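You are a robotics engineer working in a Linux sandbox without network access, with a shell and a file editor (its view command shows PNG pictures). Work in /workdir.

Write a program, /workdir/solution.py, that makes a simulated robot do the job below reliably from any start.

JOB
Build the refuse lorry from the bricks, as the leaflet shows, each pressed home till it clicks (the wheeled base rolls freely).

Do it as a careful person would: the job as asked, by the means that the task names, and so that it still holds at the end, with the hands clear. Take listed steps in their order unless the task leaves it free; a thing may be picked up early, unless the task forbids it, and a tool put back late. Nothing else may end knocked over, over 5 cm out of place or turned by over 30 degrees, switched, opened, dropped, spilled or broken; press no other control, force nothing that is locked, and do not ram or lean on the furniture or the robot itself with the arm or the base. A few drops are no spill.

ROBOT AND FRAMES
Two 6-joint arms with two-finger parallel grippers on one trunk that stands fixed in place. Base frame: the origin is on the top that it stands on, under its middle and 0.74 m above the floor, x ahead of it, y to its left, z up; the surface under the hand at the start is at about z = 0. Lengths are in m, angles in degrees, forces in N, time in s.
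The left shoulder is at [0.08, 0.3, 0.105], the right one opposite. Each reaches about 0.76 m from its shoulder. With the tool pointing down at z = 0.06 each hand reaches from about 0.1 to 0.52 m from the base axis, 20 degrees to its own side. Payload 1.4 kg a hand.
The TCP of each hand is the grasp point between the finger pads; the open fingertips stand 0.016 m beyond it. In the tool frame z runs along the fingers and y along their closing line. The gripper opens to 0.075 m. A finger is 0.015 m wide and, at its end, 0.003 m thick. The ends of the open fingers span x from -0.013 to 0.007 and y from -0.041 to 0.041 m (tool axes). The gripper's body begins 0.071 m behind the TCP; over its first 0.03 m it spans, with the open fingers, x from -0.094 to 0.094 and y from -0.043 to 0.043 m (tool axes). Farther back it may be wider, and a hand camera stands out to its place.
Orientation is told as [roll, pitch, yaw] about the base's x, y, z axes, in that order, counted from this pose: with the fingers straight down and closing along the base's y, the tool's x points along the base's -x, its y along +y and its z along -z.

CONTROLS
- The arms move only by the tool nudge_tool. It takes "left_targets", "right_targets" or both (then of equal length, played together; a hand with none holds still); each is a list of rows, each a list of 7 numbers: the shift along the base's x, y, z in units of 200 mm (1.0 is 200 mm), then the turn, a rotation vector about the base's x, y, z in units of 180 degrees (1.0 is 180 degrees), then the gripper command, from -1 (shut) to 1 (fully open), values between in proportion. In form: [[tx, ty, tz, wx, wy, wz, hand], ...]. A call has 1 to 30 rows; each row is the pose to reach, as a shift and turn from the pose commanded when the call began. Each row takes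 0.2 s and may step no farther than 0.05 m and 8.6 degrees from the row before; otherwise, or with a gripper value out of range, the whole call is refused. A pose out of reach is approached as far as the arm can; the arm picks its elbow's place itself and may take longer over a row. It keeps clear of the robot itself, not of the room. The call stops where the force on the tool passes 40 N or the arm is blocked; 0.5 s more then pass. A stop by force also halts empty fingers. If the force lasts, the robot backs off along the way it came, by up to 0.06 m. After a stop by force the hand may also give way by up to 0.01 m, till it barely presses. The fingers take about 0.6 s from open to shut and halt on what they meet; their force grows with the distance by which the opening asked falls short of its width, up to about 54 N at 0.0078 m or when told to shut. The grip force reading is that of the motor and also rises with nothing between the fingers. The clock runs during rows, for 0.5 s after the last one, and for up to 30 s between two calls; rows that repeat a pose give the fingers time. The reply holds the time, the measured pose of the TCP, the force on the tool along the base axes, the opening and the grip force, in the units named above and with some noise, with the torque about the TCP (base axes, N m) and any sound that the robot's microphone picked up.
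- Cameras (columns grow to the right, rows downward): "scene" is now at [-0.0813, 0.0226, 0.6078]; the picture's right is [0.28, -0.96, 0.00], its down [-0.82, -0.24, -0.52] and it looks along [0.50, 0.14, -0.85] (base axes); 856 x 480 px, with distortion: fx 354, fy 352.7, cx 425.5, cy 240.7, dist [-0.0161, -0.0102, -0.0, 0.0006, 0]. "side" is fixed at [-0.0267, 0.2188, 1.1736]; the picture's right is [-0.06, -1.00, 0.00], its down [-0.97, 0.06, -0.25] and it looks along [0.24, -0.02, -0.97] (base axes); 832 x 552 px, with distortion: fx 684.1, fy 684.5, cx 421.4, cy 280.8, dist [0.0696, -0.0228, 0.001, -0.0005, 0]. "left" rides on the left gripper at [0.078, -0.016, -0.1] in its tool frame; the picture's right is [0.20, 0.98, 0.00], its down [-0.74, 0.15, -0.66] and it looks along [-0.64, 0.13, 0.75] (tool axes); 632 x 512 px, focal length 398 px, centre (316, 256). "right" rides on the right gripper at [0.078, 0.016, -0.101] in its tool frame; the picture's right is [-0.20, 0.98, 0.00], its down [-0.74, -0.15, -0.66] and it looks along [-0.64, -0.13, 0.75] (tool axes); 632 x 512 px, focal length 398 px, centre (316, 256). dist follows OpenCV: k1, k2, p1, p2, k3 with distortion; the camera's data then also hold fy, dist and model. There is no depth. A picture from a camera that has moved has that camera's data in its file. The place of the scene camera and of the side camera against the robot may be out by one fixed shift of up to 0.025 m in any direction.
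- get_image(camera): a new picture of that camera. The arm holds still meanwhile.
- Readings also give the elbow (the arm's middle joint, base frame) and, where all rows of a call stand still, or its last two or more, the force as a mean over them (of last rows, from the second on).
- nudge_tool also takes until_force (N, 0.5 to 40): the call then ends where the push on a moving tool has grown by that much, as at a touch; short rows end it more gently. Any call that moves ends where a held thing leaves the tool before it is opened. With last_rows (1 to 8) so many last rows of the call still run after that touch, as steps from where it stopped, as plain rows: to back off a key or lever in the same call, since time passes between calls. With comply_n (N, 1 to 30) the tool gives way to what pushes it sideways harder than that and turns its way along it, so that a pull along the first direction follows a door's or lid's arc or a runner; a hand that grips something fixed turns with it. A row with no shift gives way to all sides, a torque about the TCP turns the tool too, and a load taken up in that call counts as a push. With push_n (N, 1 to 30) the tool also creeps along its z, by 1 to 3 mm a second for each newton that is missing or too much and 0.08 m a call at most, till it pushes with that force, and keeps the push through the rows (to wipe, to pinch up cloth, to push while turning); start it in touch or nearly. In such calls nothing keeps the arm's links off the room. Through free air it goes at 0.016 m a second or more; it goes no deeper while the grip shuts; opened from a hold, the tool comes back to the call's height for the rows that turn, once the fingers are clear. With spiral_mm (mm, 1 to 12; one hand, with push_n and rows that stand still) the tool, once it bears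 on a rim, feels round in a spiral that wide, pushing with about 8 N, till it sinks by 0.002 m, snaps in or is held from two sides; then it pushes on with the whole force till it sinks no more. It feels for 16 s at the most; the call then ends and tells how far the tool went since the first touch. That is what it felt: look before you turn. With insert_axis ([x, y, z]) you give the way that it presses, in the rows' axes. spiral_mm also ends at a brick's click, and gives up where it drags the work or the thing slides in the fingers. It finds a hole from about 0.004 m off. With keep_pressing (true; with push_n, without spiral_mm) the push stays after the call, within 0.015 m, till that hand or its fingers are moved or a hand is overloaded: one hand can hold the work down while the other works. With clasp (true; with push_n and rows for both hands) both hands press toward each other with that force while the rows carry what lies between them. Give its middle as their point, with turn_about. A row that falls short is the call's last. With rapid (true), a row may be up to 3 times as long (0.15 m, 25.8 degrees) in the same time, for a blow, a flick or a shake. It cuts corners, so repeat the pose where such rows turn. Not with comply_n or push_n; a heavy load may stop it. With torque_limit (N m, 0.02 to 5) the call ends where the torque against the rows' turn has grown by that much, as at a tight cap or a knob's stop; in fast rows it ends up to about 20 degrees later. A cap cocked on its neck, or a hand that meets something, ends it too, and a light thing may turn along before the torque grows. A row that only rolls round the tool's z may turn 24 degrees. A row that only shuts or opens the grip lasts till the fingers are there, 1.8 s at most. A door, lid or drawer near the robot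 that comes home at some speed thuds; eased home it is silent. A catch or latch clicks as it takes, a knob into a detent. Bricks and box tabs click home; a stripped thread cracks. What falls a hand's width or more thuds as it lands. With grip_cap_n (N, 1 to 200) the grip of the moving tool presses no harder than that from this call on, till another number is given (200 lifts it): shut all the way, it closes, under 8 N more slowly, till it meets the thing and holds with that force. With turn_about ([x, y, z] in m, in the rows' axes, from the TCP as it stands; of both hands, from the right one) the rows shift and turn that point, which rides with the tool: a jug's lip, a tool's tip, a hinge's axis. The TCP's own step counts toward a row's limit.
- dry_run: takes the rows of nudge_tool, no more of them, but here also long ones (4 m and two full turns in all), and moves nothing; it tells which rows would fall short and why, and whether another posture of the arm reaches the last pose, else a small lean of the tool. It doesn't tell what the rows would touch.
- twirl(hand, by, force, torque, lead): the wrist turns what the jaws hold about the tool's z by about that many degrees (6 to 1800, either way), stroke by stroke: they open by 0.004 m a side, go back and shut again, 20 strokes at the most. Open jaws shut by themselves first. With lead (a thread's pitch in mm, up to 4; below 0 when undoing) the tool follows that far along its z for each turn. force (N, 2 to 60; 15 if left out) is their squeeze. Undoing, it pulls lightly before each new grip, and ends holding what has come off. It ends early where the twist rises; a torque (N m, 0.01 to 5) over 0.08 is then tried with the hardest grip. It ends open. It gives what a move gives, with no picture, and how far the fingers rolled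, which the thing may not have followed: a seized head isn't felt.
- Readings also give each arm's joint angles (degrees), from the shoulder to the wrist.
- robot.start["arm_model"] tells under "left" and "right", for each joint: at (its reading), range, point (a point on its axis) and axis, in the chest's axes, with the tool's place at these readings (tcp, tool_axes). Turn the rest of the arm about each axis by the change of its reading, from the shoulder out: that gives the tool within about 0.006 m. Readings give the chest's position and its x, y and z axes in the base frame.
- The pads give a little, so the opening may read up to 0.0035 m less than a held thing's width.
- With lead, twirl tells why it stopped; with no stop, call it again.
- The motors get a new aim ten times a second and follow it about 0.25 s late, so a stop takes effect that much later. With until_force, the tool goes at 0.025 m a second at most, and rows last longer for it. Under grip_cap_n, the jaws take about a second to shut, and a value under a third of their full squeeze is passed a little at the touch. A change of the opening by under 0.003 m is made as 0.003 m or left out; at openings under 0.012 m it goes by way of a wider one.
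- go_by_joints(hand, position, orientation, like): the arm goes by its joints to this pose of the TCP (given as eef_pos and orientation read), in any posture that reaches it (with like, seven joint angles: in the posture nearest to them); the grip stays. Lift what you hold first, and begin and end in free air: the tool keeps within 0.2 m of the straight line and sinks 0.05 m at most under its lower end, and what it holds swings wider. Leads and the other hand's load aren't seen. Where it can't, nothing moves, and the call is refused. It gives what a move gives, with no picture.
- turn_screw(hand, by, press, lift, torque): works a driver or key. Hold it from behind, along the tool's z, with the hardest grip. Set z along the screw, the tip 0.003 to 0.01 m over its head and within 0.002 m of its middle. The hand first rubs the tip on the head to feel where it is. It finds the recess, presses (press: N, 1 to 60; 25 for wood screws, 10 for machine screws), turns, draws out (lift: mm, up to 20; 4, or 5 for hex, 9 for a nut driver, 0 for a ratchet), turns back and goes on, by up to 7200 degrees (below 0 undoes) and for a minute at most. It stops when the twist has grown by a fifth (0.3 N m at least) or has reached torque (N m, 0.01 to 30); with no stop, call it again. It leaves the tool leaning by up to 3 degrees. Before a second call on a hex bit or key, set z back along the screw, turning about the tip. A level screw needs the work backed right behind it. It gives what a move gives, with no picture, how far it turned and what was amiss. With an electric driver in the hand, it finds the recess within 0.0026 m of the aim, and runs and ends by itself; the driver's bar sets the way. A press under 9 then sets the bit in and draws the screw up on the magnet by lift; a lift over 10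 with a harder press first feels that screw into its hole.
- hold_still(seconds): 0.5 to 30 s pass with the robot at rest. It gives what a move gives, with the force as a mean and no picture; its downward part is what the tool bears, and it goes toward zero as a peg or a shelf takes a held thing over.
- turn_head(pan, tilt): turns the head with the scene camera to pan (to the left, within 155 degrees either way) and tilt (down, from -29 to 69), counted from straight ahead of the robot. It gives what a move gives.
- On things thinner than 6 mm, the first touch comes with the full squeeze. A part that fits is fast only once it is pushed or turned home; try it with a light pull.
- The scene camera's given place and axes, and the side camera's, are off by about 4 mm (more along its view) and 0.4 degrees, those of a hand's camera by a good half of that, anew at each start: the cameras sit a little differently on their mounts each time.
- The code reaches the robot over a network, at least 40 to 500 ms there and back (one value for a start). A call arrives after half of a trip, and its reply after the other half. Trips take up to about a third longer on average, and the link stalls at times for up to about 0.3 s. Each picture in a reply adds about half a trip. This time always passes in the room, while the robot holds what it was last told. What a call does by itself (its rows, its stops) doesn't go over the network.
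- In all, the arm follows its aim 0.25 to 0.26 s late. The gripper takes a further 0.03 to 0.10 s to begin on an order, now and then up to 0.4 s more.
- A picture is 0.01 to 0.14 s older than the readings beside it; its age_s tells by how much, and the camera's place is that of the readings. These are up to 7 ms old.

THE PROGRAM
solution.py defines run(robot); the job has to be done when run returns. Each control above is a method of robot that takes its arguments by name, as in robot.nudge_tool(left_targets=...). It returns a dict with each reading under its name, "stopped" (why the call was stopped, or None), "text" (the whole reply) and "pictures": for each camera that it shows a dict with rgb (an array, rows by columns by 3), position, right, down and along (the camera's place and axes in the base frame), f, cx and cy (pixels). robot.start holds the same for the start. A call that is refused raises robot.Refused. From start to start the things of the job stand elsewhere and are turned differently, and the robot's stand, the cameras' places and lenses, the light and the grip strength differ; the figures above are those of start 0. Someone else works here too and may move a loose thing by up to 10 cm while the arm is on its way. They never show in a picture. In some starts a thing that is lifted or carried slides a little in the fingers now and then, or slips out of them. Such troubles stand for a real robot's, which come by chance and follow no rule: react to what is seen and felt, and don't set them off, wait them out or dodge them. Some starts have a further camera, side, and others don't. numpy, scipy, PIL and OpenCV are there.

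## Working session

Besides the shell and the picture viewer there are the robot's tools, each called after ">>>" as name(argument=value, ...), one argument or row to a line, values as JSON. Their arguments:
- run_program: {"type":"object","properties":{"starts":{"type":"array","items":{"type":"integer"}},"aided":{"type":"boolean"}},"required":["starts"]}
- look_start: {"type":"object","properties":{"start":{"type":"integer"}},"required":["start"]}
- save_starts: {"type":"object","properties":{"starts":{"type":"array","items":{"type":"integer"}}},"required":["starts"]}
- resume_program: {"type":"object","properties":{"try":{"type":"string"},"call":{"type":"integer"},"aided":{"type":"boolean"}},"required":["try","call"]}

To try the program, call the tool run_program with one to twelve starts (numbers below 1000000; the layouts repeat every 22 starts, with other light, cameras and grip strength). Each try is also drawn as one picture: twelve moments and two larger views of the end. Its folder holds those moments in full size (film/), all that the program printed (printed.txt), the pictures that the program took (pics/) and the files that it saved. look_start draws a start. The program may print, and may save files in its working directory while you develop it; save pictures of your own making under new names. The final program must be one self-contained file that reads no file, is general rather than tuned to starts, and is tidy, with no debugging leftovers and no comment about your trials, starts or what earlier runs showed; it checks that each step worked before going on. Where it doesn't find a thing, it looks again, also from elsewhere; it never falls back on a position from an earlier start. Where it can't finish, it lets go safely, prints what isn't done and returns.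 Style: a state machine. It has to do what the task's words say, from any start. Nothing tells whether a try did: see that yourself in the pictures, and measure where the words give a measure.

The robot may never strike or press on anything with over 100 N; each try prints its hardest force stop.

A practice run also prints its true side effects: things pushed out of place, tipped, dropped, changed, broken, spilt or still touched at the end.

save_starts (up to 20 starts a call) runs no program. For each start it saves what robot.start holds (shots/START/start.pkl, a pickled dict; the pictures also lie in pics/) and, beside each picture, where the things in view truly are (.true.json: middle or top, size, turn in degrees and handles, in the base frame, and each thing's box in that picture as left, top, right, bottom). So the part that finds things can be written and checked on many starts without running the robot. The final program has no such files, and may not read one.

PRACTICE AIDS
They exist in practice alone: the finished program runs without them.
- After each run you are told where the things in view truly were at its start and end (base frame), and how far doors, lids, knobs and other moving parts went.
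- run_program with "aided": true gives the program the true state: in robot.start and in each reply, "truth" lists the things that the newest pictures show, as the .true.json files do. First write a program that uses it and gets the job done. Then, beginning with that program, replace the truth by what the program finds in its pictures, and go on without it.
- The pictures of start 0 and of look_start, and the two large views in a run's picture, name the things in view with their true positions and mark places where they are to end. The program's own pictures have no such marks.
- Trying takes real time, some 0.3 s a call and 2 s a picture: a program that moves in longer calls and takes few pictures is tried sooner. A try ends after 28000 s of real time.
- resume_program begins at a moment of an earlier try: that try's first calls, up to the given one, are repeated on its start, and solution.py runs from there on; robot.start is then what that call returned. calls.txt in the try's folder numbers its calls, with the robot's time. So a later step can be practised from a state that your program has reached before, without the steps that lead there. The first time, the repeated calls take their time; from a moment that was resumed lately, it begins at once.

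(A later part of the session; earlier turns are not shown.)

>>> run_program(
  starts=[312,313,314,315,316,317,318,319,320,321,322,323],
)

```text
start 312: the program ran to its end; ended at 1413 s after 862 calls; force stops 1, the hardest at 40 N; side effects: none; picture: runs/060_start312/film.png
truly, at the start (base frame, m): dark grey wheeled base middle [0.406, 0.267, 0.018], turned -41.0 degrees; green two-by-four brick middle [0.312, 0.398, 0.012], turned -14.0 degrees; green two-by-four brick middle [0.083, 0.035, 0.012], turned -75.0 degrees; black two-by-four building plate middle [0.389, -0.093, 0.005], turned 9.0 degrees; black two-by-four building plate middle [0.324, -0.205, 0.005], turned 116.0 degrees; orange two-by-four brick middle [0.429, 0.142, 0.012], turned 149.0 degrees; white two-by-four building plate middle [0.314, 0.619, 0.005], turned 136.0 degrees; white two-by-four building plate middle [0.228, 0.471, 0.005], turned 151.0 degrees; green two-by-four brick middle [0.593, 0.564, 0.012], turned -44.0 degrees; green two-by-four brick middle [0.455, 0.417, 0.012], turned 80.0 degrees; green two-by-four sloped brick middle [0.233, 0.278, 0.012], turned 112.0 degrees; green two-by-four brick middle [0.307, -0.016, 0.012], turned -139.0 degrees; orange one-by-four brick middle [0.317, 0.499, 0.012], turned -17.0 degrees; orange one-by-four brick middle [0.231, 0.738, 0.012], turned 112.0 degrees; white one-by-four window frame middle [0.388, 0.577, 0.021], turned 87.0 degrees; grey two-by-four building tile middle [0.317, 0.127, 0.003], turned 11.0 degrees
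truly, at the end (base frame, m): dark grey wheeled base middle [0.143, 0.606, 0.018], turned -18.0 degrees; green two-by-four brick middle [0.138, 0.591, 0.044], turned -18.0 degrees; green two-by-four brick middle [0.158, 0.601, 0.089], turned 72.0 degrees; black two-by-four building plate middle [0.098, 0.621, 0.037], turned -108.0 degrees; black two-by-four building plate middle [0.189, 0.591, 0.037], turned -109.0 degrees; orange two-by-four brick middle [0.189, 0.591, 0.05], turned -109.0 degrees; white two-by-four building plate middle [0.128, 0.611, 0.057], turned 72.0 degrees; white two-by-four building plate middle [0.158, 0.601, 0.057], turned -108.0 degrees; green two-by-four brick middle [0.148, 0.621, 0.069], turned -19.0 degrees; green two-by-four brick middle [0.148, 0.621, 0.044], turned 161.0 degrees; green two-by-four sloped brick middle [0.128, 0.611, 0.089], turned 161.0 degrees; green two-by-four brick middle [0.138, 0.591, 0.069], turned -18.0 degrees; orange one-by-four brick middle [0.181, 0.593, 0.069], turned -109.0 degrees; orange one-by-four brick middle [0.181, 0.593, 0.089], turned 72.0 degrees; white one-by-four window frame middle [0.196, 0.588, 0.079], turned 72.0 degrees; grey two-by-four building tile middle [0.158, 0.601, 0.099], turned 72.0 degrees
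[684] reach: the left arm has no free way
placed 20 clicks 20 calls 862 cpu 54

start 313: the program ran to its end; ended at 1524 s after 852 calls; force stops 0; side effects: none; picture: runs/060_start313/film.png
truly, at the start (base frame, m): dark grey wheeled base middle [0.412, 0.237, 0.018], turned 128.0 degrees; green two-by-four brick middle [0.375, 0.608, 0.012], turned 144.0 degrees; green two-by-four brick middle [0.461, 0.086, 0.012], turned -149.0 degrees; black two-by-four building plate middle [0.366, 0.081, 0.005], turned -17.0 degrees; black two-by-four building plate middle [0.28, -0.095, 0.005], turned -63.0 degrees; orange two-by-four brick middle [0.459, -0.067, 0.012], turned 56.0 degrees; white two-by-four building plate middle [0.161, 0.427, 0.005], turned -174.0 degrees; white two-by-four building plate middle [0.489, 0.366, 0.005], turned 102.0 degrees; green two-by-four brick middle [0.474, 0.511, 0.012], turned 151.0 degrees; green two-by-four brick middle [0.245, 0.395, 0.012], turned 83.0 degrees; green two-by-four sloped brick middle [0.163, -0.073, 0.012], turned -64.0 degrees; green two-by-four brick middle [0.278, 0.265, 0.012], turned 76.0 degrees; orange one-by-four brick middle [0.09, 0.493, 0.012], turned 42.0 degrees; orange one-by-four brick middle [0.24, 0.184, 0.012], turned 153.0 degrees; white one-by-four window frame middle [0.515, 0.649, 0.021], turned 76.0 degrees; grey two-by-four building tile middle [0.394, 0.773, 0.003], turned -86.0 degrees
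truly, at the end (base frame, m): dark grey wheeled base middle [0.387, 0.233, 0.018], turned 78.0 degrees; green two-by-four brick middle [0.384, 0.217, 0.089], turned 168.0 degrees; green two-by-four brick middle [0.403, 0.229, 0.044], turned -102.0 degrees; black two-by-four building plate middle [0.397, 0.28, 0.037], turned 168.0 degrees; black two-by-four building plate middle [0.378, 0.186, 0.037], turned -12.0 degrees; orange two-by-four brick middle [0.378, 0.186, 0.05], turned -12.0 degrees; white two-by-four building plate middle [0.384, 0.217, 0.057], turned -12.0 degrees; white two-by-four building plate middle [0.391, 0.248, 0.057], turned -12.0 degrees; green two-by-four brick middle [0.403, 0.229, 0.069], turned 78.0 degrees; green two-by-four brick middle [0.372, 0.236, 0.069], turned -102.0 degrees; green two-by-four sloped brick middle [0.391, 0.248, 0.089], turned 78.0 degrees; green two-by-four brick middle [0.372, 0.236, 0.044], turned 78.0 degrees; orange one-by-four brick middle [0.379, 0.194, 0.089], turned 168.0 degrees; orange one-by-four brick middle [0.379, 0.193, 0.069], turned 168.0 degrees; white one-by-four window frame middle [0.376, 0.178, 0.079], turned 168.0 degrees; grey two-by-four building tile middle [0.384, 0.217, 0.099], turned -12.0 degrees
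[84] descend: the green 2x4 brick is not where it was
[633] descend: the fingers did not get down beside the grey tile
placed 20 clicks 20 calls 852 cpu 47

start 314: the program ran to its end; ended at 1594 s after 897 calls; force stops 0; side effects: none; picture: runs/060_start314/film.png
truly, at the start (base frame, m): dark grey wheeled base middle [0.322, 0.168, 0.018], turned 0.0 degrees; green two-by-four brick middle [0.341, 0.502, 0.012], turned -50.0 degrees; green two-by-four brick middle [0.142, 0.224, 0.012], turned 33.0 degrees; black two-by-four building plate middle [0.322, -0.238, 0.005], turned -22.0 degrees; black two-by-four building plate middle [0.25, -0.005, 0.005], turned -66.0 degrees; orange two-by-four brick middle [0.144, -0.114, 0.012], turned 29.0 degrees; white two-by-four building plate middle [0.117, 0.432, 0.005], turned 102.0 degrees; white two-by-four building plate middle [0.156, 0.588, 0.005], turned 139.0 degrees; green two-by-four brick middle [0.251, 0.702, 0.012], turned 62.0 degrees; green two-by-four brick middle [0.297, 0.59, 0.012], turned -77.0 degrees; green two-by-four sloped brick middle [0.185, 0.103, 0.012], turned -131.0 degrees; green two-by-four brick middle [0.235, -0.246, 0.012], turned 47.0 degrees; orange one-by-four brick middle [0.228, 0.492, 0.012], turned -34.0 degrees; orange one-by-four brick middle [0.33, 0.304, 0.012], turned -162.0 degrees; white one-by-four window frame middle [0.231, 0.404, 0.021], turned -90.0 degrees; grey two-by-four building tile middle [0.354, 0.416, 0.003], turned -124.0 degrees
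truly, at the end (base frame, m): dark grey wheeled base middle [0.361, 0.2, 0.018], turned 71.0 degrees; green two-by-four brick middle [0.346, 0.206, 0.044], turned -109.0 degrees; green two-by-four brick middle [0.376, 0.195, 0.069], turned 71.0 degrees; black two-by-four building plate middle [0.346, 0.155, 0.037], turned -19.0 degrees; black two-by-four building plate middle [0.376, 0.246, 0.037], turned 161.0 degrees; orange two-by-four brick middle [0.346, 0.155, 0.05], turned -19.0 degrees; white two-by-four building plate middle [0.356, 0.185, 0.057], turned -19.0 degrees; white two-by-four building plate middle [0.366, 0.216, 0.057], turned 161.0 degrees; green two-by-four brick middle [0.346, 0.206, 0.069], turned 71.0 degrees; green two-by-four brick middle [0.376, 0.195, 0.044], turned -109.0 degrees; green two-by-four sloped brick middle [0.366, 0.216, 0.089], turned 71.0 degrees; green two-by-four brick middle [0.356, 0.185, 0.089], turned -19.0 degrees; orange one-by-four brick middle [0.348, 0.163, 0.069], turned 161.0 degrees; orange one-by-four brick middle [0.348, 0.163, 0.089], turned -19.0 degrees; white one-by-four window frame middle [0.343, 0.147, 0.079], turned 161.0 degrees; grey two-by-four building tile middle [0.356, 0.185, 0.099], turned 161.0 degrees
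[224] descend: the orange 2x4 brick is not where it was
[378] reach: the left arm has no free way
[406] grip: the green 2x4 brick does not show in the hand
[407] The green 2x4 brick has fallen.
placed 20 clicks 20 calls 897 cpu 52

start 315: the program ran to its end; ended at 1774 s after 929 calls; force stops 0; side effects: none; picture: runs/060_start315/film.png
truly, at the start (base frame, m): dark grey wheeled base middle [0.331, 0.231, 0.018], turned -24.0 degrees; green two-by-four brick middle [0.257, 0.462, 0.012], turned 100.0 degrees; green two-by-four brick middle [0.149, 0.11, 0.012], turned 114.0 degrees; black two-by-four building plate middle [0.577, -0.08, 0.005], turned -78.0 degrees; black two-by-four building plate middle [0.443, -0.088, 0.005], turned -8.0 degrees; orange two-by-four brick middle [0.379, 0.039, 0.012], turned 26.0 degrees; white two-by-four building plate middle [0.471, 0.343, 0.005], turned -147.0 degrees; white two-by-four building plate middle [0.309, 0.626, 0.005], turned 169.0 degrees; green two-by-four brick middle [0.522, 0.655, 0.012], turned -6.0 degrees; green two-by-four brick middle [0.504, 0.524, 0.012], turned 89.0 degrees; green two-by-four sloped brick middle [0.283, 0.036, 0.012], turned 99.0 degrees; green two-by-four brick middle [0.328, -0.15, 0.012], turned -63.0 degrees; orange one-by-four brick middle [0.215, 0.752, 0.012], turned 51.0 degrees; white one-by-four window frame middle [0.441, 0.699, 0.021], turned -15.0 degrees; grey two-by-four building tile middle [0.452, 0.425, 0.003], turned -21.0 degrees; orange two-by-four building plate middle [0.105, -0.008, 0.005], turned 23.0 degrees
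truly, at the end (base frame, m): dark grey wheeled base middle [0.334, 0.237, 0.018], turned -102.0 degrees; green two-by-four brick middle [0.318, 0.241, 0.044], turned 78.0 degrees; green two-by-four brick middle [0.35, 0.234, 0.044], turned -102.0 degrees; black two-by-four building plate middle [0.324, 0.19, 0.037], turned -12.0 degrees; black two-by-four building plate middle [0.344, 0.284, 0.037], turned 168.0 degrees; orange two-by-four brick middle [0.324, 0.19, 0.05], turned -12.0 degrees; white two-by-four building plate middle [0.331, 0.222, 0.057], turned -12.0 degrees; white two-by-four building plate middle [0.337, 0.253, 0.057], turned 168.0 degrees; green two-by-four brick middle [0.331, 0.222, 0.089], turned -12.0 degrees; green two-by-four brick middle [0.318, 0.241, 0.069], turned -102.0 degrees; green two-by-four sloped brick middle [0.337, 0.253, 0.089], turned 78.0 degrees; green two-by-four brick middle [0.35, 0.234, 0.069], turned 78.0 degrees; orange one-by-four brick middle [0.326, 0.198, 0.089], turned 168.0 degrees; orange one-by-four brick middle [0.326, 0.198, 0.069], turned -12.0 degrees; white one-by-four window frame middle [0.323, 0.183, 0.079], turned 168.0 degrees; grey two-by-four building tile middle [0.331, 0.222, 0.099], turned 168.0 degrees
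[251] descend: the fingers did not get down beside the black plate
[535] descend: the fingers did not get down beside the green 2x4 brick
[589] bring: the orange 1x4 brick sits badly in the fingers
placed 20 clicks 20 calls 929 cpu 58

start 316: the program ran to its end; ended at 1479 s after 928 calls; force stops 0; side effects: none; picture: runs/060_start316/film.png
truly, at the start (base frame, m): dark grey wheeled base middle [0.312, 0.183, 0.018], turned -84.0 degrees; green two-by-four brick middle [0.269, 0.365, 0.012], turned 37.0 degrees; green two-by-four brick middle [0.419, 0.178, 0.012], turned -63.0 degrees; black two-by-four building plate middle [0.174, 0.113, 0.005], turned 4.0 degrees; black two-by-four building plate middle [0.28, -0.131, 0.005], turned 144.0 degrees; orange two-by-four brick middle [0.417, 0.063, 0.012], turned 42.0 degrees; white two-by-four building plate middle [0.592, 0.463, 0.005], turned 133.0 degrees; white two-by-four building plate middle [0.196, 0.31, 0.005], turned -89.0 degrees; green two-by-four brick middle [0.414, 0.295, 0.012], turned -25.0 degrees; green two-by-four brick middle [0.245, 0.691, 0.012], turned -128.0 degrees; green two-by-four sloped brick middle [0.172, 0.212, 0.012], turned -127.0 degrees; green two-by-four brick middle [0.21, -0.232, 0.012], turned -96.0 degrees; orange one-by-four brick middle [0.103, 0.558, 0.012], turned 35.0 degrees; orange one-by-four brick middle [0.142, 0.41, 0.012], turned 27.0 degrees; white one-by-four window frame middle [0.202, 0.569, 0.021], turned 55.0 degrees; grey two-by-four building tile middle [0.226, 0.459, 0.003], turned -159.0 degrees
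truly, at the end (base frame, m): dark grey wheeled base middle [0.335, 0.185, 0.018], turned -114.0 degrees; green two-by-four brick middle [0.35, 0.179, 0.044], turned -114.0 degrees; green two-by-four brick middle [0.35, 0.179, 0.069], turned 66.0 degrees; black two-by-four building plate middle [0.354, 0.229, 0.037], turned 156.0 degrees; black two-by-four building plate middle [0.316, 0.142, 0.037], turned -24.0 degrees; orange two-by-four brick middle [0.316, 0.142, 0.05], turned 156.0 degrees; white two-by-four building plate middle [0.342, 0.2, 0.057], turned 156.0 degrees; white two-by-four building plate middle [0.329, 0.171, 0.057], turned -24.0 degrees; green two-by-four brick middle [0.321, 0.192, 0.044], turned 66.0 degrees; green two-by-four brick middle [0.321, 0.192, 0.069], turned -114.0 degrees; green two-by-four sloped brick middle [0.342, 0.2, 0.089], turned 66.0 degrees; green two-by-four brick middle [0.329, 0.171, 0.089], turned -24.0 degrees; orange one-by-four brick middle [0.319, 0.149, 0.069], turned 156.0 degrees; orange one-by-four brick middle [0.319, 0.149, 0.089], turned 156.0 degrees; white one-by-four window frame middle [0.313, 0.134, 0.079], turned 156.0 degrees; grey two-by-four building tile middle [0.329, 0.171, 0.099], turned -24.0 degrees
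[150] reach: the black plate is not where it was
[158] reach: the left arm has no free way
[548] reach: the left arm has no free way
[608] descend: the left arm fell short: out of reach
placed 20 clicks 20 calls 928 cpu 54

start 317: the program ran to its end; ended at 1466 s after 860 calls; force stops 0; side effects: none; picture: runs/060_start317/film.png
truly, at the start (base frame, m): dark grey wheeled base middle [0.329, 0.262, 0.018], turned 81.0 degrees; green two-by-four brick middle [0.318, 0.416, 0.012], turned -102.0 degrees; green two-by-four brick middle [0.42, -0.027, 0.012], turned -99.0 degrees; black two-by-four building plate middle [0.47, -0.139, 0.005], turned -14.0 degrees; black two-by-four building plate middle [0.12, -0.053, 0.005], turned 154.0 degrees; orange two-by-four brick middle [0.42, 0.158, 0.012], turned -5.0 degrees; white two-by-four building plate middle [0.218, 0.646, 0.005], turned -152.0 degrees; white two-by-four building plate middle [0.445, 0.546, 0.005], turned -179.0 degrees; green two-by-four brick middle [0.369, 0.681, 0.012], turned 104.0 degrees; green two-by-four brick middle [0.24, 0.519, 0.012], turned -40.0 degrees; green two-by-four sloped brick middle [0.265, -0.027, 0.012], turned -60.0 degrees; green two-by-four brick middle [0.413, 0.091, 0.012], turned 43.0 degrees; orange one-by-four brick middle [0.425, 0.469, 0.012], turned -150.0 degrees; orange one-by-four brick middle [0.232, 0.286, 0.012], turned 129.0 degrees; white one-by-four window frame middle [0.213, 0.362, 0.021], turned -43.0 degrees; grey two-by-four building tile middle [0.45, 0.345, 0.003], turned -138.0 degrees
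truly, at the end (base frame, m): dark grey wheeled base middle [0.345, 0.214, 0.018], turned 72.0 degrees; green two-by-four brick middle [0.36, 0.209, 0.044], turned -108.0 degrees; green two-by-four brick middle [0.36, 0.209, 0.069], turned 72.0 degrees; black two-by-four building plate middle [0.33, 0.168, 0.037], turned -18.0 degrees; black two-by-four building plate middle [0.359, 0.26, 0.037], turned -18.0 degrees; orange two-by-four brick middle [0.33, 0.168, 0.05], turned -18.0 degrees; white two-by-four building plate middle [0.35, 0.229, 0.057], turned 162.0 degrees; white two-by-four building plate middle [0.34, 0.199, 0.057], turned -18.0 degrees; green two-by-four brick middle [0.34, 0.199, 0.089], turned -18.0 degrees; green two-by-four brick middle [0.33, 0.219, 0.069], turned -108.0 degrees; green two-by-four sloped brick middle [0.35, 0.229, 0.089], turned 72.0 degrees; green two-by-four brick middle [0.329, 0.219, 0.044], turned 72.0 degrees; orange one-by-four brick middle [0.333, 0.176, 0.069], turned -18.0 degrees; orange one-by-four brick middle [0.333, 0.176, 0.089], turned 162.0 degrees; white one-by-four window frame middle [0.328, 0.161, 0.079], turned -18.0 degrees; grey two-by-four building tile middle [0.34, 0.199, 0.099], turned 163.0 degrees
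[693] bring: the blue 2x2 brick sits badly in the fingers
[782] bring: the yellow tile sits badly in the fingers
placed 20 clicks 20 calls 860 cpu 48

start 318: the program ran to its end; ended at 1696 s after 1091 calls; force stops 1, the hardest at 40 N; side effects: none; picture: runs/060_start318/film.png
truly, at the start (base frame, m): dark grey wheeled base middle [0.37, 0.083, 0.018], turned -3.0 degrees; green two-by-four brick middle [0.318, 0.224, 0.012], turned 20.0 degrees; green two-by-four brick middle [0.209, 0.027, 0.012], turned 65.0 degrees; black two-by-four building plate middle [0.164, -0.311, 0.005], turned 89.0 degrees; black two-by-four building plate middle [0.32, -0.408, 0.005], turned 104.0 degrees; orange two-by-four brick middle [0.419, -0.076, 0.012], turned -100.0 degrees; white two-by-four building plate middle [0.322, 0.295, 0.005], turned -8.0 degrees; white two-by-four building plate middle [0.406, 0.248, 0.005], turned 77.0 degrees; green two-by-four brick middle [0.059, 0.512, 0.012], turned 124.0 degrees; green two-by-four brick middle [0.453, 0.357, 0.012], turned -20.0 degrees; green two-by-four sloped brick middle [0.351, -0.21, 0.012], turned -80.0 degrees; green two-by-four brick middle [0.155, -0.115, 0.012], turned 99.0 degrees; orange one-by-four brick middle [0.112, 0.052, 0.012], turned -52.0 degrees; orange one-by-four brick middle [0.357, 0.414, 0.012], turned -119.0 degrees; white one-by-four window frame middle [0.247, 0.253, 0.021], turned 69.0 degrees; grey two-by-four building tile middle [0.229, 0.4, 0.003], turned -157.0 degrees
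truly, at the end (base frame, m): dark grey wheeled base middle [0.336, 0.457, 0.018], turned 120.0 degrees; green two-by-four brick middle [0.322, 0.449, 0.044], turned 120.0 degrees; green two-by-four brick middle [0.322, 0.449, 0.069], turned 120.0 degrees; black two-by-four building plate middle [0.312, 0.498, 0.037], turned 30.0 degrees; black two-by-four building plate middle [0.359, 0.415, 0.037], turned -150.0 degrees; orange two-by-four brick middle [0.359, 0.415, 0.05], turned -150.0 degrees; white two-by-four building plate middle [0.344, 0.443, 0.057], turned 30.0 degrees; white two-by-four building plate middle [0.328, 0.471, 0.057], turned 30.0 degrees; green two-by-four brick middle [0.35, 0.465, 0.044], turned -60.0 degrees; green two-by-four brick middle [0.344, 0.443, 0.089], turned -150.0 degrees; green two-by-four sloped brick middle [0.328, 0.471, 0.089], turned 120.0 degrees; green two-by-four brick middle [0.35, 0.465, 0.069], turned -60.0 degrees; orange one-by-four brick middle [0.355, 0.422, 0.089], turned -151.0 degrees; orange one-by-four brick middle [0.355, 0.422, 0.069], turned -150.0 degrees; white one-by-four window frame middle [0.363, 0.408, 0.079], turned -150.0 degrees; grey two-by-four building tile middle [0.344, 0.443, 0.099], turned 30.0 degrees
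[93] grip: the green 2x4 brick does not show in the hand
[94] The green 2x4 brick has fallen.
[162] reach: the right arm has no free way
[171] descend: the fingers did not get down beside the black plate
[553] bring: the left arm fell short: stopped in row 12 (left hand): the hel
[554] The green sloped brick has fallen.
[987] put_down: the right arm fell short: stopped in row 6 (right hand): the
[988] The yellow tile has fallen.
[1019] bring: the yellow tile sits badly in the fingers
placed 20 clicks 20 calls 1091 cpu 61

start 319: the program ran to its end; ended at 1737 s after 1059 calls; force stops 1, the hardest at 40 N; side effects: none; picture: runs/060_start319/film.png
truly, at the start (base frame, m): dark grey wheeled base middle [0.356, 0.227, 0.018], turned -73.0 degrees; green two-by-four brick middle [0.485, 0.253, 0.012], turned -133.0 degrees; green two-by-four brick middle [0.401, -0.121, 0.012], turned 71.0 degrees; black two-by-four building plate middle [0.335, 0.057, 0.005], turned -173.0 degrees; black two-by-four building plate middle [0.384, -0.015, 0.005], turned -178.0 degrees; orange two-by-four brick middle [0.477, -0.016, 0.012], turned -140.0 degrees; white two-by-four building plate middle [0.267, 0.678, 0.005], turned -86.0 degrees; white two-by-four building plate middle [0.413, 0.419, 0.005], turned -148.0 degrees; green two-by-four brick middle [0.585, 0.614, 0.012], turned -83.0 degrees; green two-by-four brick middle [0.158, 0.429, 0.012], turned 126.0 degrees; green two-by-four sloped brick middle [0.164, 0.185, 0.012], turned 135.0 degrees; green two-by-four brick middle [0.154, 0.068, 0.012], turned 64.0 degrees; orange one-by-four brick middle [0.132, 0.646, 0.012], turned 65.0 degrees; orange one-by-four brick middle [0.187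, 0.348, 0.012], turned -176.0 degrees; white one-by-four window frame middle [0.437, 0.525, 0.021], turned -83.0 degrees; grey two-by-four building tile middle [0.612, 0.517, 0.003], turned 53.0 degrees
truly, at the end (base frame, m): dark grey wheeled base middle [0.245, 0.552, 0.018], turned -37.0 degrees; green two-by-four brick middle [0.236, 0.539, 0.044], turned 143.0 degrees; green two-by-four brick middle [0.255, 0.565, 0.069], turned -37.0 degrees; black two-by-four building plate middle [0.207, 0.581, 0.037], turned 53.0 degrees; black two-by-four building plate middle [0.284, 0.524, 0.037], turned -127.0 degrees; orange two-by-four brick middle [0.284, 0.524, 0.05], turned 53.0 degrees; white two-by-four building plate middle [0.232, 0.562, 0.057], turned 54.0 degrees; white two-by-four building plate middle [0.258, 0.543, 0.057], turned 53.0 degrees; green two-by-four brick middle [0.258, 0.543, 0.089], turned -127.0 degrees; green two-by-four brick middle [0.236, 0.539, 0.069], turned -37.0 degrees; green two-by-four sloped brick middle [0.232, 0.562, 0.089], turned 143.0 degrees; green two-by-four brick middle [0.255, 0.565, 0.044], turned -37.0 degrees; orange one-by-four brick middle [0.277, 0.528, 0.069], turned -127.0 degrees; orange one-by-four brick middle [0.277, 0.528, 0.089], turned 53.0 degrees; white one-by-four window frame middle [0.29, 0.519, 0.079], turned 54.0 degrees; grey two-by-four building tile middle [0.258, 0.543, 0.099], turned 53.0 degrees
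[69] put_down: something lies under the wheeled base
[71] recover: the left arm fell short: stopped in row 3 (left hand): the fo
[72] The wheeled base has fallen.
[274] reach: the orange 2x4 brick is not where it was
[651] try_lifting: the lorry has slipped from under the part
[672] bring: the lorry is not where it was
[677] put_down: something lies under the orange 1x4 brick
[799] bring: the left arm fell short: stopped in row 5 (left hand): the held
[800] The grey tile has fallen.
placed 20 clicks 20 calls 1059 cpu 59

start 320: the program ran to its end; ended at 2055 s after 1074 calls; force stops 0; side effects: none; picture: runs/060_start320/film.png
truly, at the start (base frame, m): dark grey wheeled base middle [0.314, -0.135, 0.018], turned 73.0 degrees; green two-by-four brick middle [0.164, 0.086, 0.012], turned -136.0 degrees; green two-by-four brick middle [0.36, -0.485, 0.012], turned -32.0 degrees; black two-by-four building plate middle [0.425, -0.191, 0.005], turned -56.0 degrees; black two-by-four building plate middle [0.183, -0.416, 0.005], turned -85.0 degrees; orange two-by-four brick middle [0.379, 0.024, 0.012], turned -42.0 degrees; white two-by-four building plate middle [0.085, 0.106, 0.005], turned -65.0 degrees; white two-by-four building plate middle [0.261, 0.025, 0.005], turned -66.0 degrees; green two-by-four brick middle [0.208, 0.377, 0.012], turned -80.0 degrees; green two-by-four brick middle [0.361, 0.32, 0.012], turned -4.0 degrees; green two-by-four sloped brick middle [0.365, -0.384, 0.012], turned 92.0 degrees; green two-by-four brick middle [0.279, -0.272, 0.012], turned 98.0 degrees; orange one-by-four brick middle [0.434, 0.118, 0.012], turned 9.0 degrees; orange one-by-four brick middle [0.354, 0.205, 0.012], turned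 -76.0 degrees; white one-by-four window frame middle [0.239, 0.137, 0.021], turned 85.0 degrees; grey two-by-four building tile middle [0.518, 0.186, 0.003], turned -27.0 degrees
truly, at the end (base frame, m): dark grey wheeled base middle [0.307, -0.133, 0.018], turned 139.0 degrees; green two-by-four brick middle [0.296, -0.145, 0.069], turned 139.0 degrees; green two-by-four brick middle [0.318, -0.121, 0.044], turned 139.0 degrees; black two-by-four building plate middle [0.343, -0.164, 0.037], turned 48.0 degrees; black two-by-four building plate middle [0.271, -0.101, 0.037], turned 49.0 degrees; orange two-by-four brick middle [0.343, -0.164, 0.05], turned 49.0 degrees; white two-by-four building plate middle [0.295, -0.122, 0.057], turned 49.0 degrees; white two-by-four building plate middle [0.319, -0.143, 0.057], turned -131.0 degrees; green two-by-four brick middle [0.319, -0.143, 0.089], turned 49.0 degrees; green two-by-four brick middle [0.318, -0.121, 0.069], turned -41.0 degrees; green two-by-four sloped brick middle [0.295, -0.122, 0.089], turned 139.0 degrees; green two-by-four brick middle [0.296, -0.145, 0.044], turned 139.0 degrees; orange one-by-four brick middle [0.337, -0.159, 0.069], turned 49.0 degrees; orange one-by-four brick middle [0.337, -0.159, 0.089], turned 49.0 degrees; white one-by-four window frame middle [0.349, -0.17, 0.079], turned -131.0 degrees; grey two-by-four building tile middle [0.319, -0.143, 0.099], turned -132.0 degrees
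[464] grip: the green sloped brick does not show in the hand
[465] The green sloped brick has fallen.
[697] descend: the fingers did not get down beside the grey tile
placed 20 clicks 20 calls 1074 cpu 66

start 321: the program ran to its end; ended at 1400 s after 863 calls; force stops 1, the hardest at 40 N; side effects: none; picture: runs/060_start321/film.png
truly, at the start (base frame, m): dark grey wheeled base middle [0.326, 0.237, 0.018], turned -82.0 degrees; green two-by-four brick middle [0.091, 0.578, 0.012], turned 30.0 degrees; green two-by-four brick middle [0.206, 0.304, 0.012], turned 97.0 degrees; black two-by-four building plate middle [0.429, -0.018, 0.005], turned -152.0 degrees; black two-by-four building plate middle [0.377, -0.136, 0.005], turned -142.0 degrees; orange two-by-four brick middle [0.345, -0.236, 0.012], turned 171.0 degrees; white two-by-four building plate middle [0.591, 0.62, 0.005], turned 91.0 degrees; white two-by-four building plate middle [0.252, 0.397, 0.005], turned -13.0 degrees; green two-by-four brick middle [0.189, 0.588, 0.012], turned 152.0 degrees; green two-by-four brick middle [0.527, 0.536, 0.012], turned -42.0 degrees; green two-by-four sloped brick middle [0.136, 0.037, 0.012], turned 64.0 degrees; green two-by-four brick middle [0.219, 0.166, 0.012], turned 16.0 degrees; orange one-by-four brick middle [0.158, 0.455, 0.012], turned 51.0 degrees; orange one-by-four brick middle [0.299, 0.527, 0.012], turned 116.0 degrees; white one-by-four window frame middle [0.273, 0.618, 0.021], turned -174.0 degrees; grey two-by-four building tile middle [0.409, 0.477, 0.003], turned -6.0 degrees
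truly, at the end (base frame, m): dark grey wheeled base middle [0.355, 0.272, 0.018], turned -95.0 degrees; green two-by-four brick middle [0.339, 0.274, 0.069], turned -95.0 degrees; green two-by-four brick middle [0.371, 0.271, 0.069], turned -95.0 degrees; black two-by-four building plate middle [0.359, 0.32, 0.037], turned -5.0 degrees; black two-by-four building plate middle [0.35, 0.225, 0.037], turned 175.0 degrees; orange two-by-four brick middle [0.35, 0.225, 0.05], turned -5.0 degrees; white two-by-four building plate middle [0.356, 0.288, 0.057], turned 175.0 degrees; white two-by-four building plate middle [0.353, 0.256, 0.057], turned 175.0 degrees; green two-by-four brick middle [0.371, 0.271, 0.044], turned 85.0 degrees; green two-by-four brick middle [0.353, 0.256, 0.089], turned -5.0 degrees; green two-by-four sloped brick middle [0.356, 0.288, 0.089], turned 85.0 degrees; green two-by-four brick middle [0.339, 0.274, 0.044], turned 85.0 degrees; orange one-by-four brick middle [0.351, 0.233, 0.089], turned 175.0 degrees; orange one-by-four brick middle [0.351, 0.233, 0.069], turned -5.0 degrees; white one-by-four window frame middle [0.349, 0.217, 0.079], turned -5.0 degrees; grey two-by-four building tile middle [0.353, 0.256, 0.099], turned 175.0 degrees
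[164] bring: the black plate sits badly in the fingers
[488] reach: the green 2x4 brick is not where it was
[790] bring: the yellow tile sits badly in the fingers
placed 20 clicks 20 calls 863 cpu 50

start 322: the program ran to its end; ended at 1453 s after 858 calls; force stops 0; side effects: none; picture: runs/060_start322/film.png
truly, at the start (base frame, m): dark grey wheeled base middle [0.371, 0.271, 0.018], turned -131.0 degrees; green two-by-four brick middle [0.605, 0.546, 0.012], turned 131.0 degrees; green two-by-four brick middle [0.307, 0.144, 0.012], turned 164.0 degrees; black two-by-four building plate middle [0.389, -0.091, 0.005], turned -67.0 degrees; black two-by-four building plate middle [0.435, -0.213, 0.005], turned 26.0 degrees; orange two-by-four brick middle [0.25, 0.47, 0.012], turned -143.0 degrees; white two-by-four building plate middle [0.223, 0.661, 0.005], turned -19.0 degrees; white two-by-four building plate middle [0.46, 0.601, 0.005], turned 64.0 degrees; green two-by-four brick middle [0.43, 0.439, 0.012], turned -41.0 degrees; green two-by-four brick middle [0.231, 0.757, 0.012], turned 65.0 degrees; green two-by-four sloped brick middle [0.233, 0.042, 0.012], turned -170.0 degrees; green two-by-four brick middle [0.469, 0.012, 0.012], turned -125.0 degrees; orange one-by-four brick middle [0.355, 0.575, 0.012], turned 177.0 degrees; orange one-by-four brick middle [0.141, 0.255, 0.012], turned 114.0 degrees; white one-by-four window frame middle [0.382, 0.737, 0.021], turned -134.0 degrees; grey two-by-four building tile middle [0.217, 0.538, 0.003], turned 8.0 degrees
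truly, at the end (base frame, m): dark grey wheeled base middle [0.356, 0.274, 0.018], turned -96.0 degrees; green two-by-four brick middle [0.354, 0.258, 0.089], turned -6.0 degrees; green two-by-four brick middle [0.34, 0.276, 0.044], turned -96.0 degrees; black two-by-four building plate middle [0.361, 0.322, 0.037], turned 174.0 degrees; black two-by-four building plate middle [0.351, 0.227, 0.037], turned -6.0 degrees; orange two-by-four brick middle [0.351, 0.227, 0.05], turned -6.0 degrees; white two-by-four building plate middle [0.354, 0.258, 0.057], turned 174.0 degrees; white two-by-four building plate middle [0.357, 0.29, 0.057], turned -6.0 degrees; green two-by-four brick middle [0.372, 0.273, 0.044], turned -96.0 degrees; green two-by-four brick middle [0.372, 0.273, 0.069], turned -96.0 degrees; green two-by-four sloped brick middle [0.358, 0.29, 0.089], turned 84.0 degrees; green two-by-four brick middle [0.34, 0.276, 0.069], turned -96.0 degrees; orange one-by-four brick middle [0.351, 0.234, 0.069], turned -6.0 degrees; orange one-by-four brick middle [0.351, 0.234, 0.089], turned 174.0 degrees; white one-by-four window frame middle [0.35, 0.219, 0.079], turned -6.0 degrees; grey two-by-four building tile middle [0.354, 0.258, 0.099], turned 174.0 degrees
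[458] reach: the green 2x4 brick is not where it was
[542] descend: the left arm fell short: out of reach
[545] recover: the left arm fell short: out of reach
[548] recover: the left arm fell short: out of reach
placed 20 clicks 20 calls 858 cpu 52

start 323: the program ran to its end; ended at 1888 s after 1021 calls; force stops 0; side effects: none; picture: runs/060_start323/film.png
truly, at the start (base frame, m): dark grey wheeled base middle [0.294, -0.088, 0.018], turned -76.0 degrees; green two-by-four brick middle [0.611, 0.204, 0.012], turned -71.0 degrees; green two-by-four brick middle [0.451, -0.175, 0.012], turned 95.0 degrees; black two-by-four building plate middle [0.209, -0.239, 0.005], turned -172.0 degrees; black two-by-four building plate middle [0.46, -0.454, 0.005], turned -9.0 degrees; orange two-by-four brick middle [0.285, -0.394, 0.012], turned -143.0 degrees; white two-by-four building plate middle [0.107, -0.029, 0.005], turned -71.0 degrees; white two-by-four building plate middle [0.157, 0.225, 0.005], turned -2.0 degrees; green two-by-four brick middle [0.423, 0.352, 0.012], turned -113.0 degrees; green two-by-four brick middle [0.243, 0.237, 0.012], turned 1.0 degrees; green two-by-four sloped brick middle [0.195, -0.46, 0.012], turned 125.0 degrees; green two-by-four brick middle [0.347, -0.309, 0.012], turned 167.0 degrees; orange one-by-four brick middle [0.19, -0.04, 0.012], turned 71.0 degrees; orange one-by-four brick middle [0.404, 0.086, 0.012], turned -28.0 degrees; white one-by-four window frame middle [0.202, 0.386, 0.021], turned -139.0 degrees; grey two-by-four building tile middle [0.415, 0.0, 0.003], turned -142.0 degrees
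truly, at the end (base frame, m): dark grey wheeled base middle [0.294, -0.08, 0.018], turned -61.0 degrees; green two-by-four brick middle [0.308, -0.072, 0.069], turned 119.0 degrees; green two-by-four brick middle [0.308, -0.072, 0.044], turned -61.0 degrees; black two-by-four building plate middle [0.271, -0.038, 0.037], turned -151.0 degrees; black two-by-four building plate middle [0.317, -0.122, 0.037], turned 29.0 degrees; orange two-by-four brick middle [0.317, -0.122, 0.05], turned -151.0 degrees; white two-by-four building plate middle [0.302, -0.094, 0.057], turned -151.0 degrees; white two-by-four building plate middle [0.286, -0.066, 0.057], turned 29.0 degrees; green two-by-four brick middle [0.302, -0.094, 0.089], turned 29.0 degrees; green two-by-four brick middle [0.28, -0.088, 0.069], turned -61.0 degrees; green two-by-four sloped brick middle [0.286, -0.066, 0.089], turned 119.0 degrees; green two-by-four brick middle [0.28, -0.088, 0.044], turned -61.0 degrees; orange one-by-four brick middle [0.313, -0.115, 0.069], turned -151.0 degrees; orange one-by-four brick middle [0.313, -0.115, 0.089], turned -151.0 degrees; white one-by-four window frame middle [0.321, -0.129, 0.079], turned 29.0 degrees; grey two-by-four building tile middle [0.302, -0.094, 0.099], turned 29.0 degrees
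[133] reach: the green 2x4 brick is not where it was
[250] bring: the orange 2x4 brick sits badly in the fingers
[955] put_down: the left arm fell short: stopped in row 26 (left hand): the 
[956] The yellow round brick has fallen.
placed 20 clicks 20 calls 1021 cpu 65
```

```bash
cd /workdir; f(){ awk -F'[][]' -v a=$2 -v b=$3 '$2>=a && $2<=b' runs/$1/notes.txt | grep -v "flick\|sank\|> decide\|> choose" | sed -E "s/'t: [0-9.]+', //; s/\"[a-z]+ joints allow[^\"]*\", //; s/\(the readings.*//" | cut -c1-200; }; f 060_start319 55 90; echo; f 060_start319 632 690; echo; f 060_start322 536 556
```

```text
[58] > prepare_site 12
[58] > reach 12 left wheeled base [  0.36   0.23 -73.19]  tilt 0 w 0.064 to [   0.35    0.24 -102.  ]
[60] > descend 13
[62] poised [ 0.3  0.1 -0.3  0.2  0.3 -0. ]
[62] trimmed [ 0.3  0.1 -0.3  0.2  0.3 -0. ]
[63] down [ 0.8 -0.4 -0.7 -0.1  0.1 -0.1] [-0.5  0.2  1.2]
[63] > grip 13
[66] held 0.0629 0.84 [ 0.6 -0.2  0.9  0.  -0.2  0. ]
[66] > put_down 13
[69] put [  8.9  -3.1 -12.4   0.5   2.6  -0.3] [ 0.3 -0.9 15. ]
[69] ## put_down: something lies under the wheeled base
[69] > recover 13
[71] !! nudge_tool ['stops so far: 1, the hardest at 40 N', 'stopped in row 3 (left hand): the force on the tool passed its limit at 40 N 
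[71] ## recover: the left arm fell short: stopped in row 3 (left hand): the force on the tool passed its limit at 40 N 
[71] > recover 13
[72] ## The wheeled base has fallen.
[75] > prepare_site 13
[75] > reach 14 left green 2x4 brick [ 0.48  0.25 46.79]  tilt 8 w 0.032 to [ 0.33  0.48 34.19]
[78] > descend 14
[80] poised [ 2.   0.6 -1.1 -0.2  0.   0.1]
[80] trimmed [ 2.   0.6 -1.1 -0.2  0.   0.1]
[81] down [ 0.7  0.3 -2.6 -0.1 -0.  -0. ] [-0.5 -0.7  0.9]
[81] > grip 14
[84] held 0.0304 0.85 [ 1.4 -0.2 -2.4 -0.2 -0.2 -0. ]
[84] > put_down 14
[87] put [ 1.  -0.5  0.5 -0.   0.3  0.3] [0.4 0.1 4.1]
[90] > reach 14 left green 2x4 brick [ 0.32  0.48 34.04]  tilt 0 w 0.064 to None

[632]   lifted 0.5 0.22 16.8
[632] > align 37
[633]   align [ -2.22 -10.58  -0.2 ] h 3.4 [ 1.5 11. ] (0.49, 0.42, 0.7, 0.63)
[635]   align [-1.02  1.05  0.18] h 0.7 [0.9 7.5] (0.51, 0.4, 0.7, 0.63)
[638]   align [-1.14  1.03  0.22] h 3.3 [1.4 7.3] (0.52, 0.4, 0.7, 0.63)
[640]   align [ 0.32  0.13 -0.07] h 3.6 [1.7 7.4] (0.51, 0.4, 0.69, 0.63)
[642]   align [-0.22  0.1  -0.13] h 3.6 [1.7 7.4] (0.52, 0.4, 0.69, 0.63)
[642] > press 38
[644]   at [ 0.5 -0.7 -1.8 -0.4  7.8 -0.1] (0.49, 0.41, 0.71, 0.63)
[645]   lean 25 12 [ 0.2  1.1 -0.1] [-0.12  3.01  5.31 -2.23 -4.81  0.06]
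[645]   rock
[648]   at [ 10.6 -22.8 -34.5  -5.6   4.8   0.7] (0.08, 0.42, 0.69, 0.19)
[648] > try_lifting 38
[651]   lifted 0.12 0.08 -25.0
[651] ## try_lifting: the lorry has slipped from under the part
[651] > recover 38
[654] > put_down 38
[658] put [ 2.  -1.8  0.6  0.   0.4  0.4] [-1.  -0.6  4.1]
[661] > reach 38 left orange 1x4 brick [  0.32   0.48 -55.91]  tilt 0 w 0.064 to None
[663] > descend 39
[665] poised [ 2.7  1.3  0.2 -0.2  0.2  0. ]
[665] trimmed [ 2.7  1.3  0.2 -0.2  0.2  0. ]
[666] down [ 0.4 -0.1 -0.5  0.   0.1  0. ] [-0.5 -0.5  0.8]
[666] > grip 39
[669] held 0.0627 0.81 [ 0.3  0.3 -0.9  0.1  0.2  0.1]
[669] > bring 39
[672] ## bring: the lorry is not where it was
[672] > recover 39
[674] > put_down 39
[677] put [-104.4   15.9  -81.    -5.4  -29.4    0.3] [ 1.1  0.6 30.4]
[677] ## put_down: something lies under the orange 1x4 brick
[677] > recover 40
[680] > put_down 41
[683] put [ 1.6 -0.1  0.6  0.1  0.1 -0.2] [-0.3 -0.4  3.8]
[686] > prepare_site 41
[686] > reach 42 left wheeled base [  0.39   0.61 -81.34]  tilt 16 w 0.064 to [  0.25   0.56 -36.  ]
[689] > descend 42

[536] > inspect 37
[538]   inspect 0.77 0.83 164 True
[538] ## Step 7: the orange 1x4 brick is in its place.
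[538] > reach 37 left orange 1x4 brick [  0.14   0.26 113.15]  tilt 8 w 0.064 to [ 0.21  0.01 26.97]
[541] > descend 38
[542] !! nudge_tool ["left hand out of reach, approached as far as the arm can: row 1 (row 1: the arm would meet the robot's body; short by 0.005 m and 1.0 degrees)", "left joints allow a turn about t
[542] ## descend: the left arm fell short: out of reach
[542] > recover 38
[545] !! nudge_tool ["left hand out of reach, approached as far as the arm can: row 1 (row 1: the arm would meet the robot's body; short by 0.005 m and 4.0 degrees)", "left joints allow a turn about t
[545] ## recover: the left arm fell short: out of reach
[545] > recover 38
[548] !! nudge_tool ["left hand out of reach, approached as far as the arm can: row 1 (row 1: the arm would meet the robot's body; short by 0.004 m and 3.0 degrees)", "left joints allow a turn about t
[548] ## recover: the left arm fell short: out of reach
[548] > recover 38
[552] > reach 38 left orange 1x4 brick [  0.14   0.26 113.46]  tilt 16 w 0.064 to [  0.21   0.01 -33.03]
[555] > descend 38
```

```bash
cd /workdir; f(){ awk -F'[][]' -v a=$2 -v b=$3 '$2>=a && $2<=b' runs/$1/notes.txt | grep -v "flick\|> decide\|> choose" | sed -E "s/'t: [0-9.]+', //; s/\"[a-z]+ joints allow[^\"]*\", //; s/\(the readings.*//" | cut -c1-200; }; f 060_start319 600 633; python3 dev/pics.py runs/060_start319 612 652 1 4 0.55
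```

```text
[601] > reach 36 left orange 1x4 brick [0.32 0.48 4.11]  tilt 0 w 0.064 to None
[603] > descend 37
[605] poised [ 1.2  4.1  0.6 -0.6  0.   0.1]
[607] trimmed [1.7 0.1 0.2 0.2 0.4 0.9]
[608] down [2.1 0.8 0.2 0.  0.5 0.9] [-0.3 -0.8  0.8]
[608] > grip 37
[611] held 0.0627 0.8 [ 0.2  2.6 -0.8 -0.3  0.3  0.7]
[611] > bring 37
[614]   over [ 0.22 -0.39 -0.14 -0.16  0.5   0.25] (0.84, 0.52, 0.79, 0.84)
[614] > lower 37
[616] > align 37
[617]   align [0.04 4.79 0.03] h 4.0 [-0.3 -1.2] (0.83, 0.39, 0.78, 0.65)
[619]   align [-0.06  0.5   0.05] h 4.8 [0.1 0.1] (0.84, 0.39, 0.74, 0.65)
[621]   align [-0.03 -0.15  0.04] h 5.1 [0.1 0.3] (0.84, 0.36, 0.75, 0.65)
[621] > press 37
[623]   at [ 0.8 -0.   3.7 -1.5  1.9  0.2] (0.31, 0.39, 0.77, 0.65)
[624]   lean 25 12 [ 0.2  0.  25. ] [-0.02 -2.05  2.37 -2.06  0.62  0.01]
[624]   sank 4.3
[625]   lean 33 12 [ 0.8 -1.5 29.5] [-0.14 -1.5   2.71 -2.45  0.51  0.05]
[625]   sank 8.4
[626]   lean 36 12 [ 1.2 -1.  33.4] [-0.09 -1.63  2.93 -2.66  0.44 -0.  ]
[626]   sank 8.8
[626]   rock
[629]   at [-11.1   0.2   2.3   0.7  10.9   0.3] (0.46, 0.48, 0.7, 0.63)
[629] > try_lifting 37
[632]   lifted 0.5 0.22 16.8
[632] > align 37
[633]   align [ -2.22 -10.58  -0.2 ] h 3.4 [ 1.5 11. ] (0.49, 0.42, 0.7, 0.63)
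```

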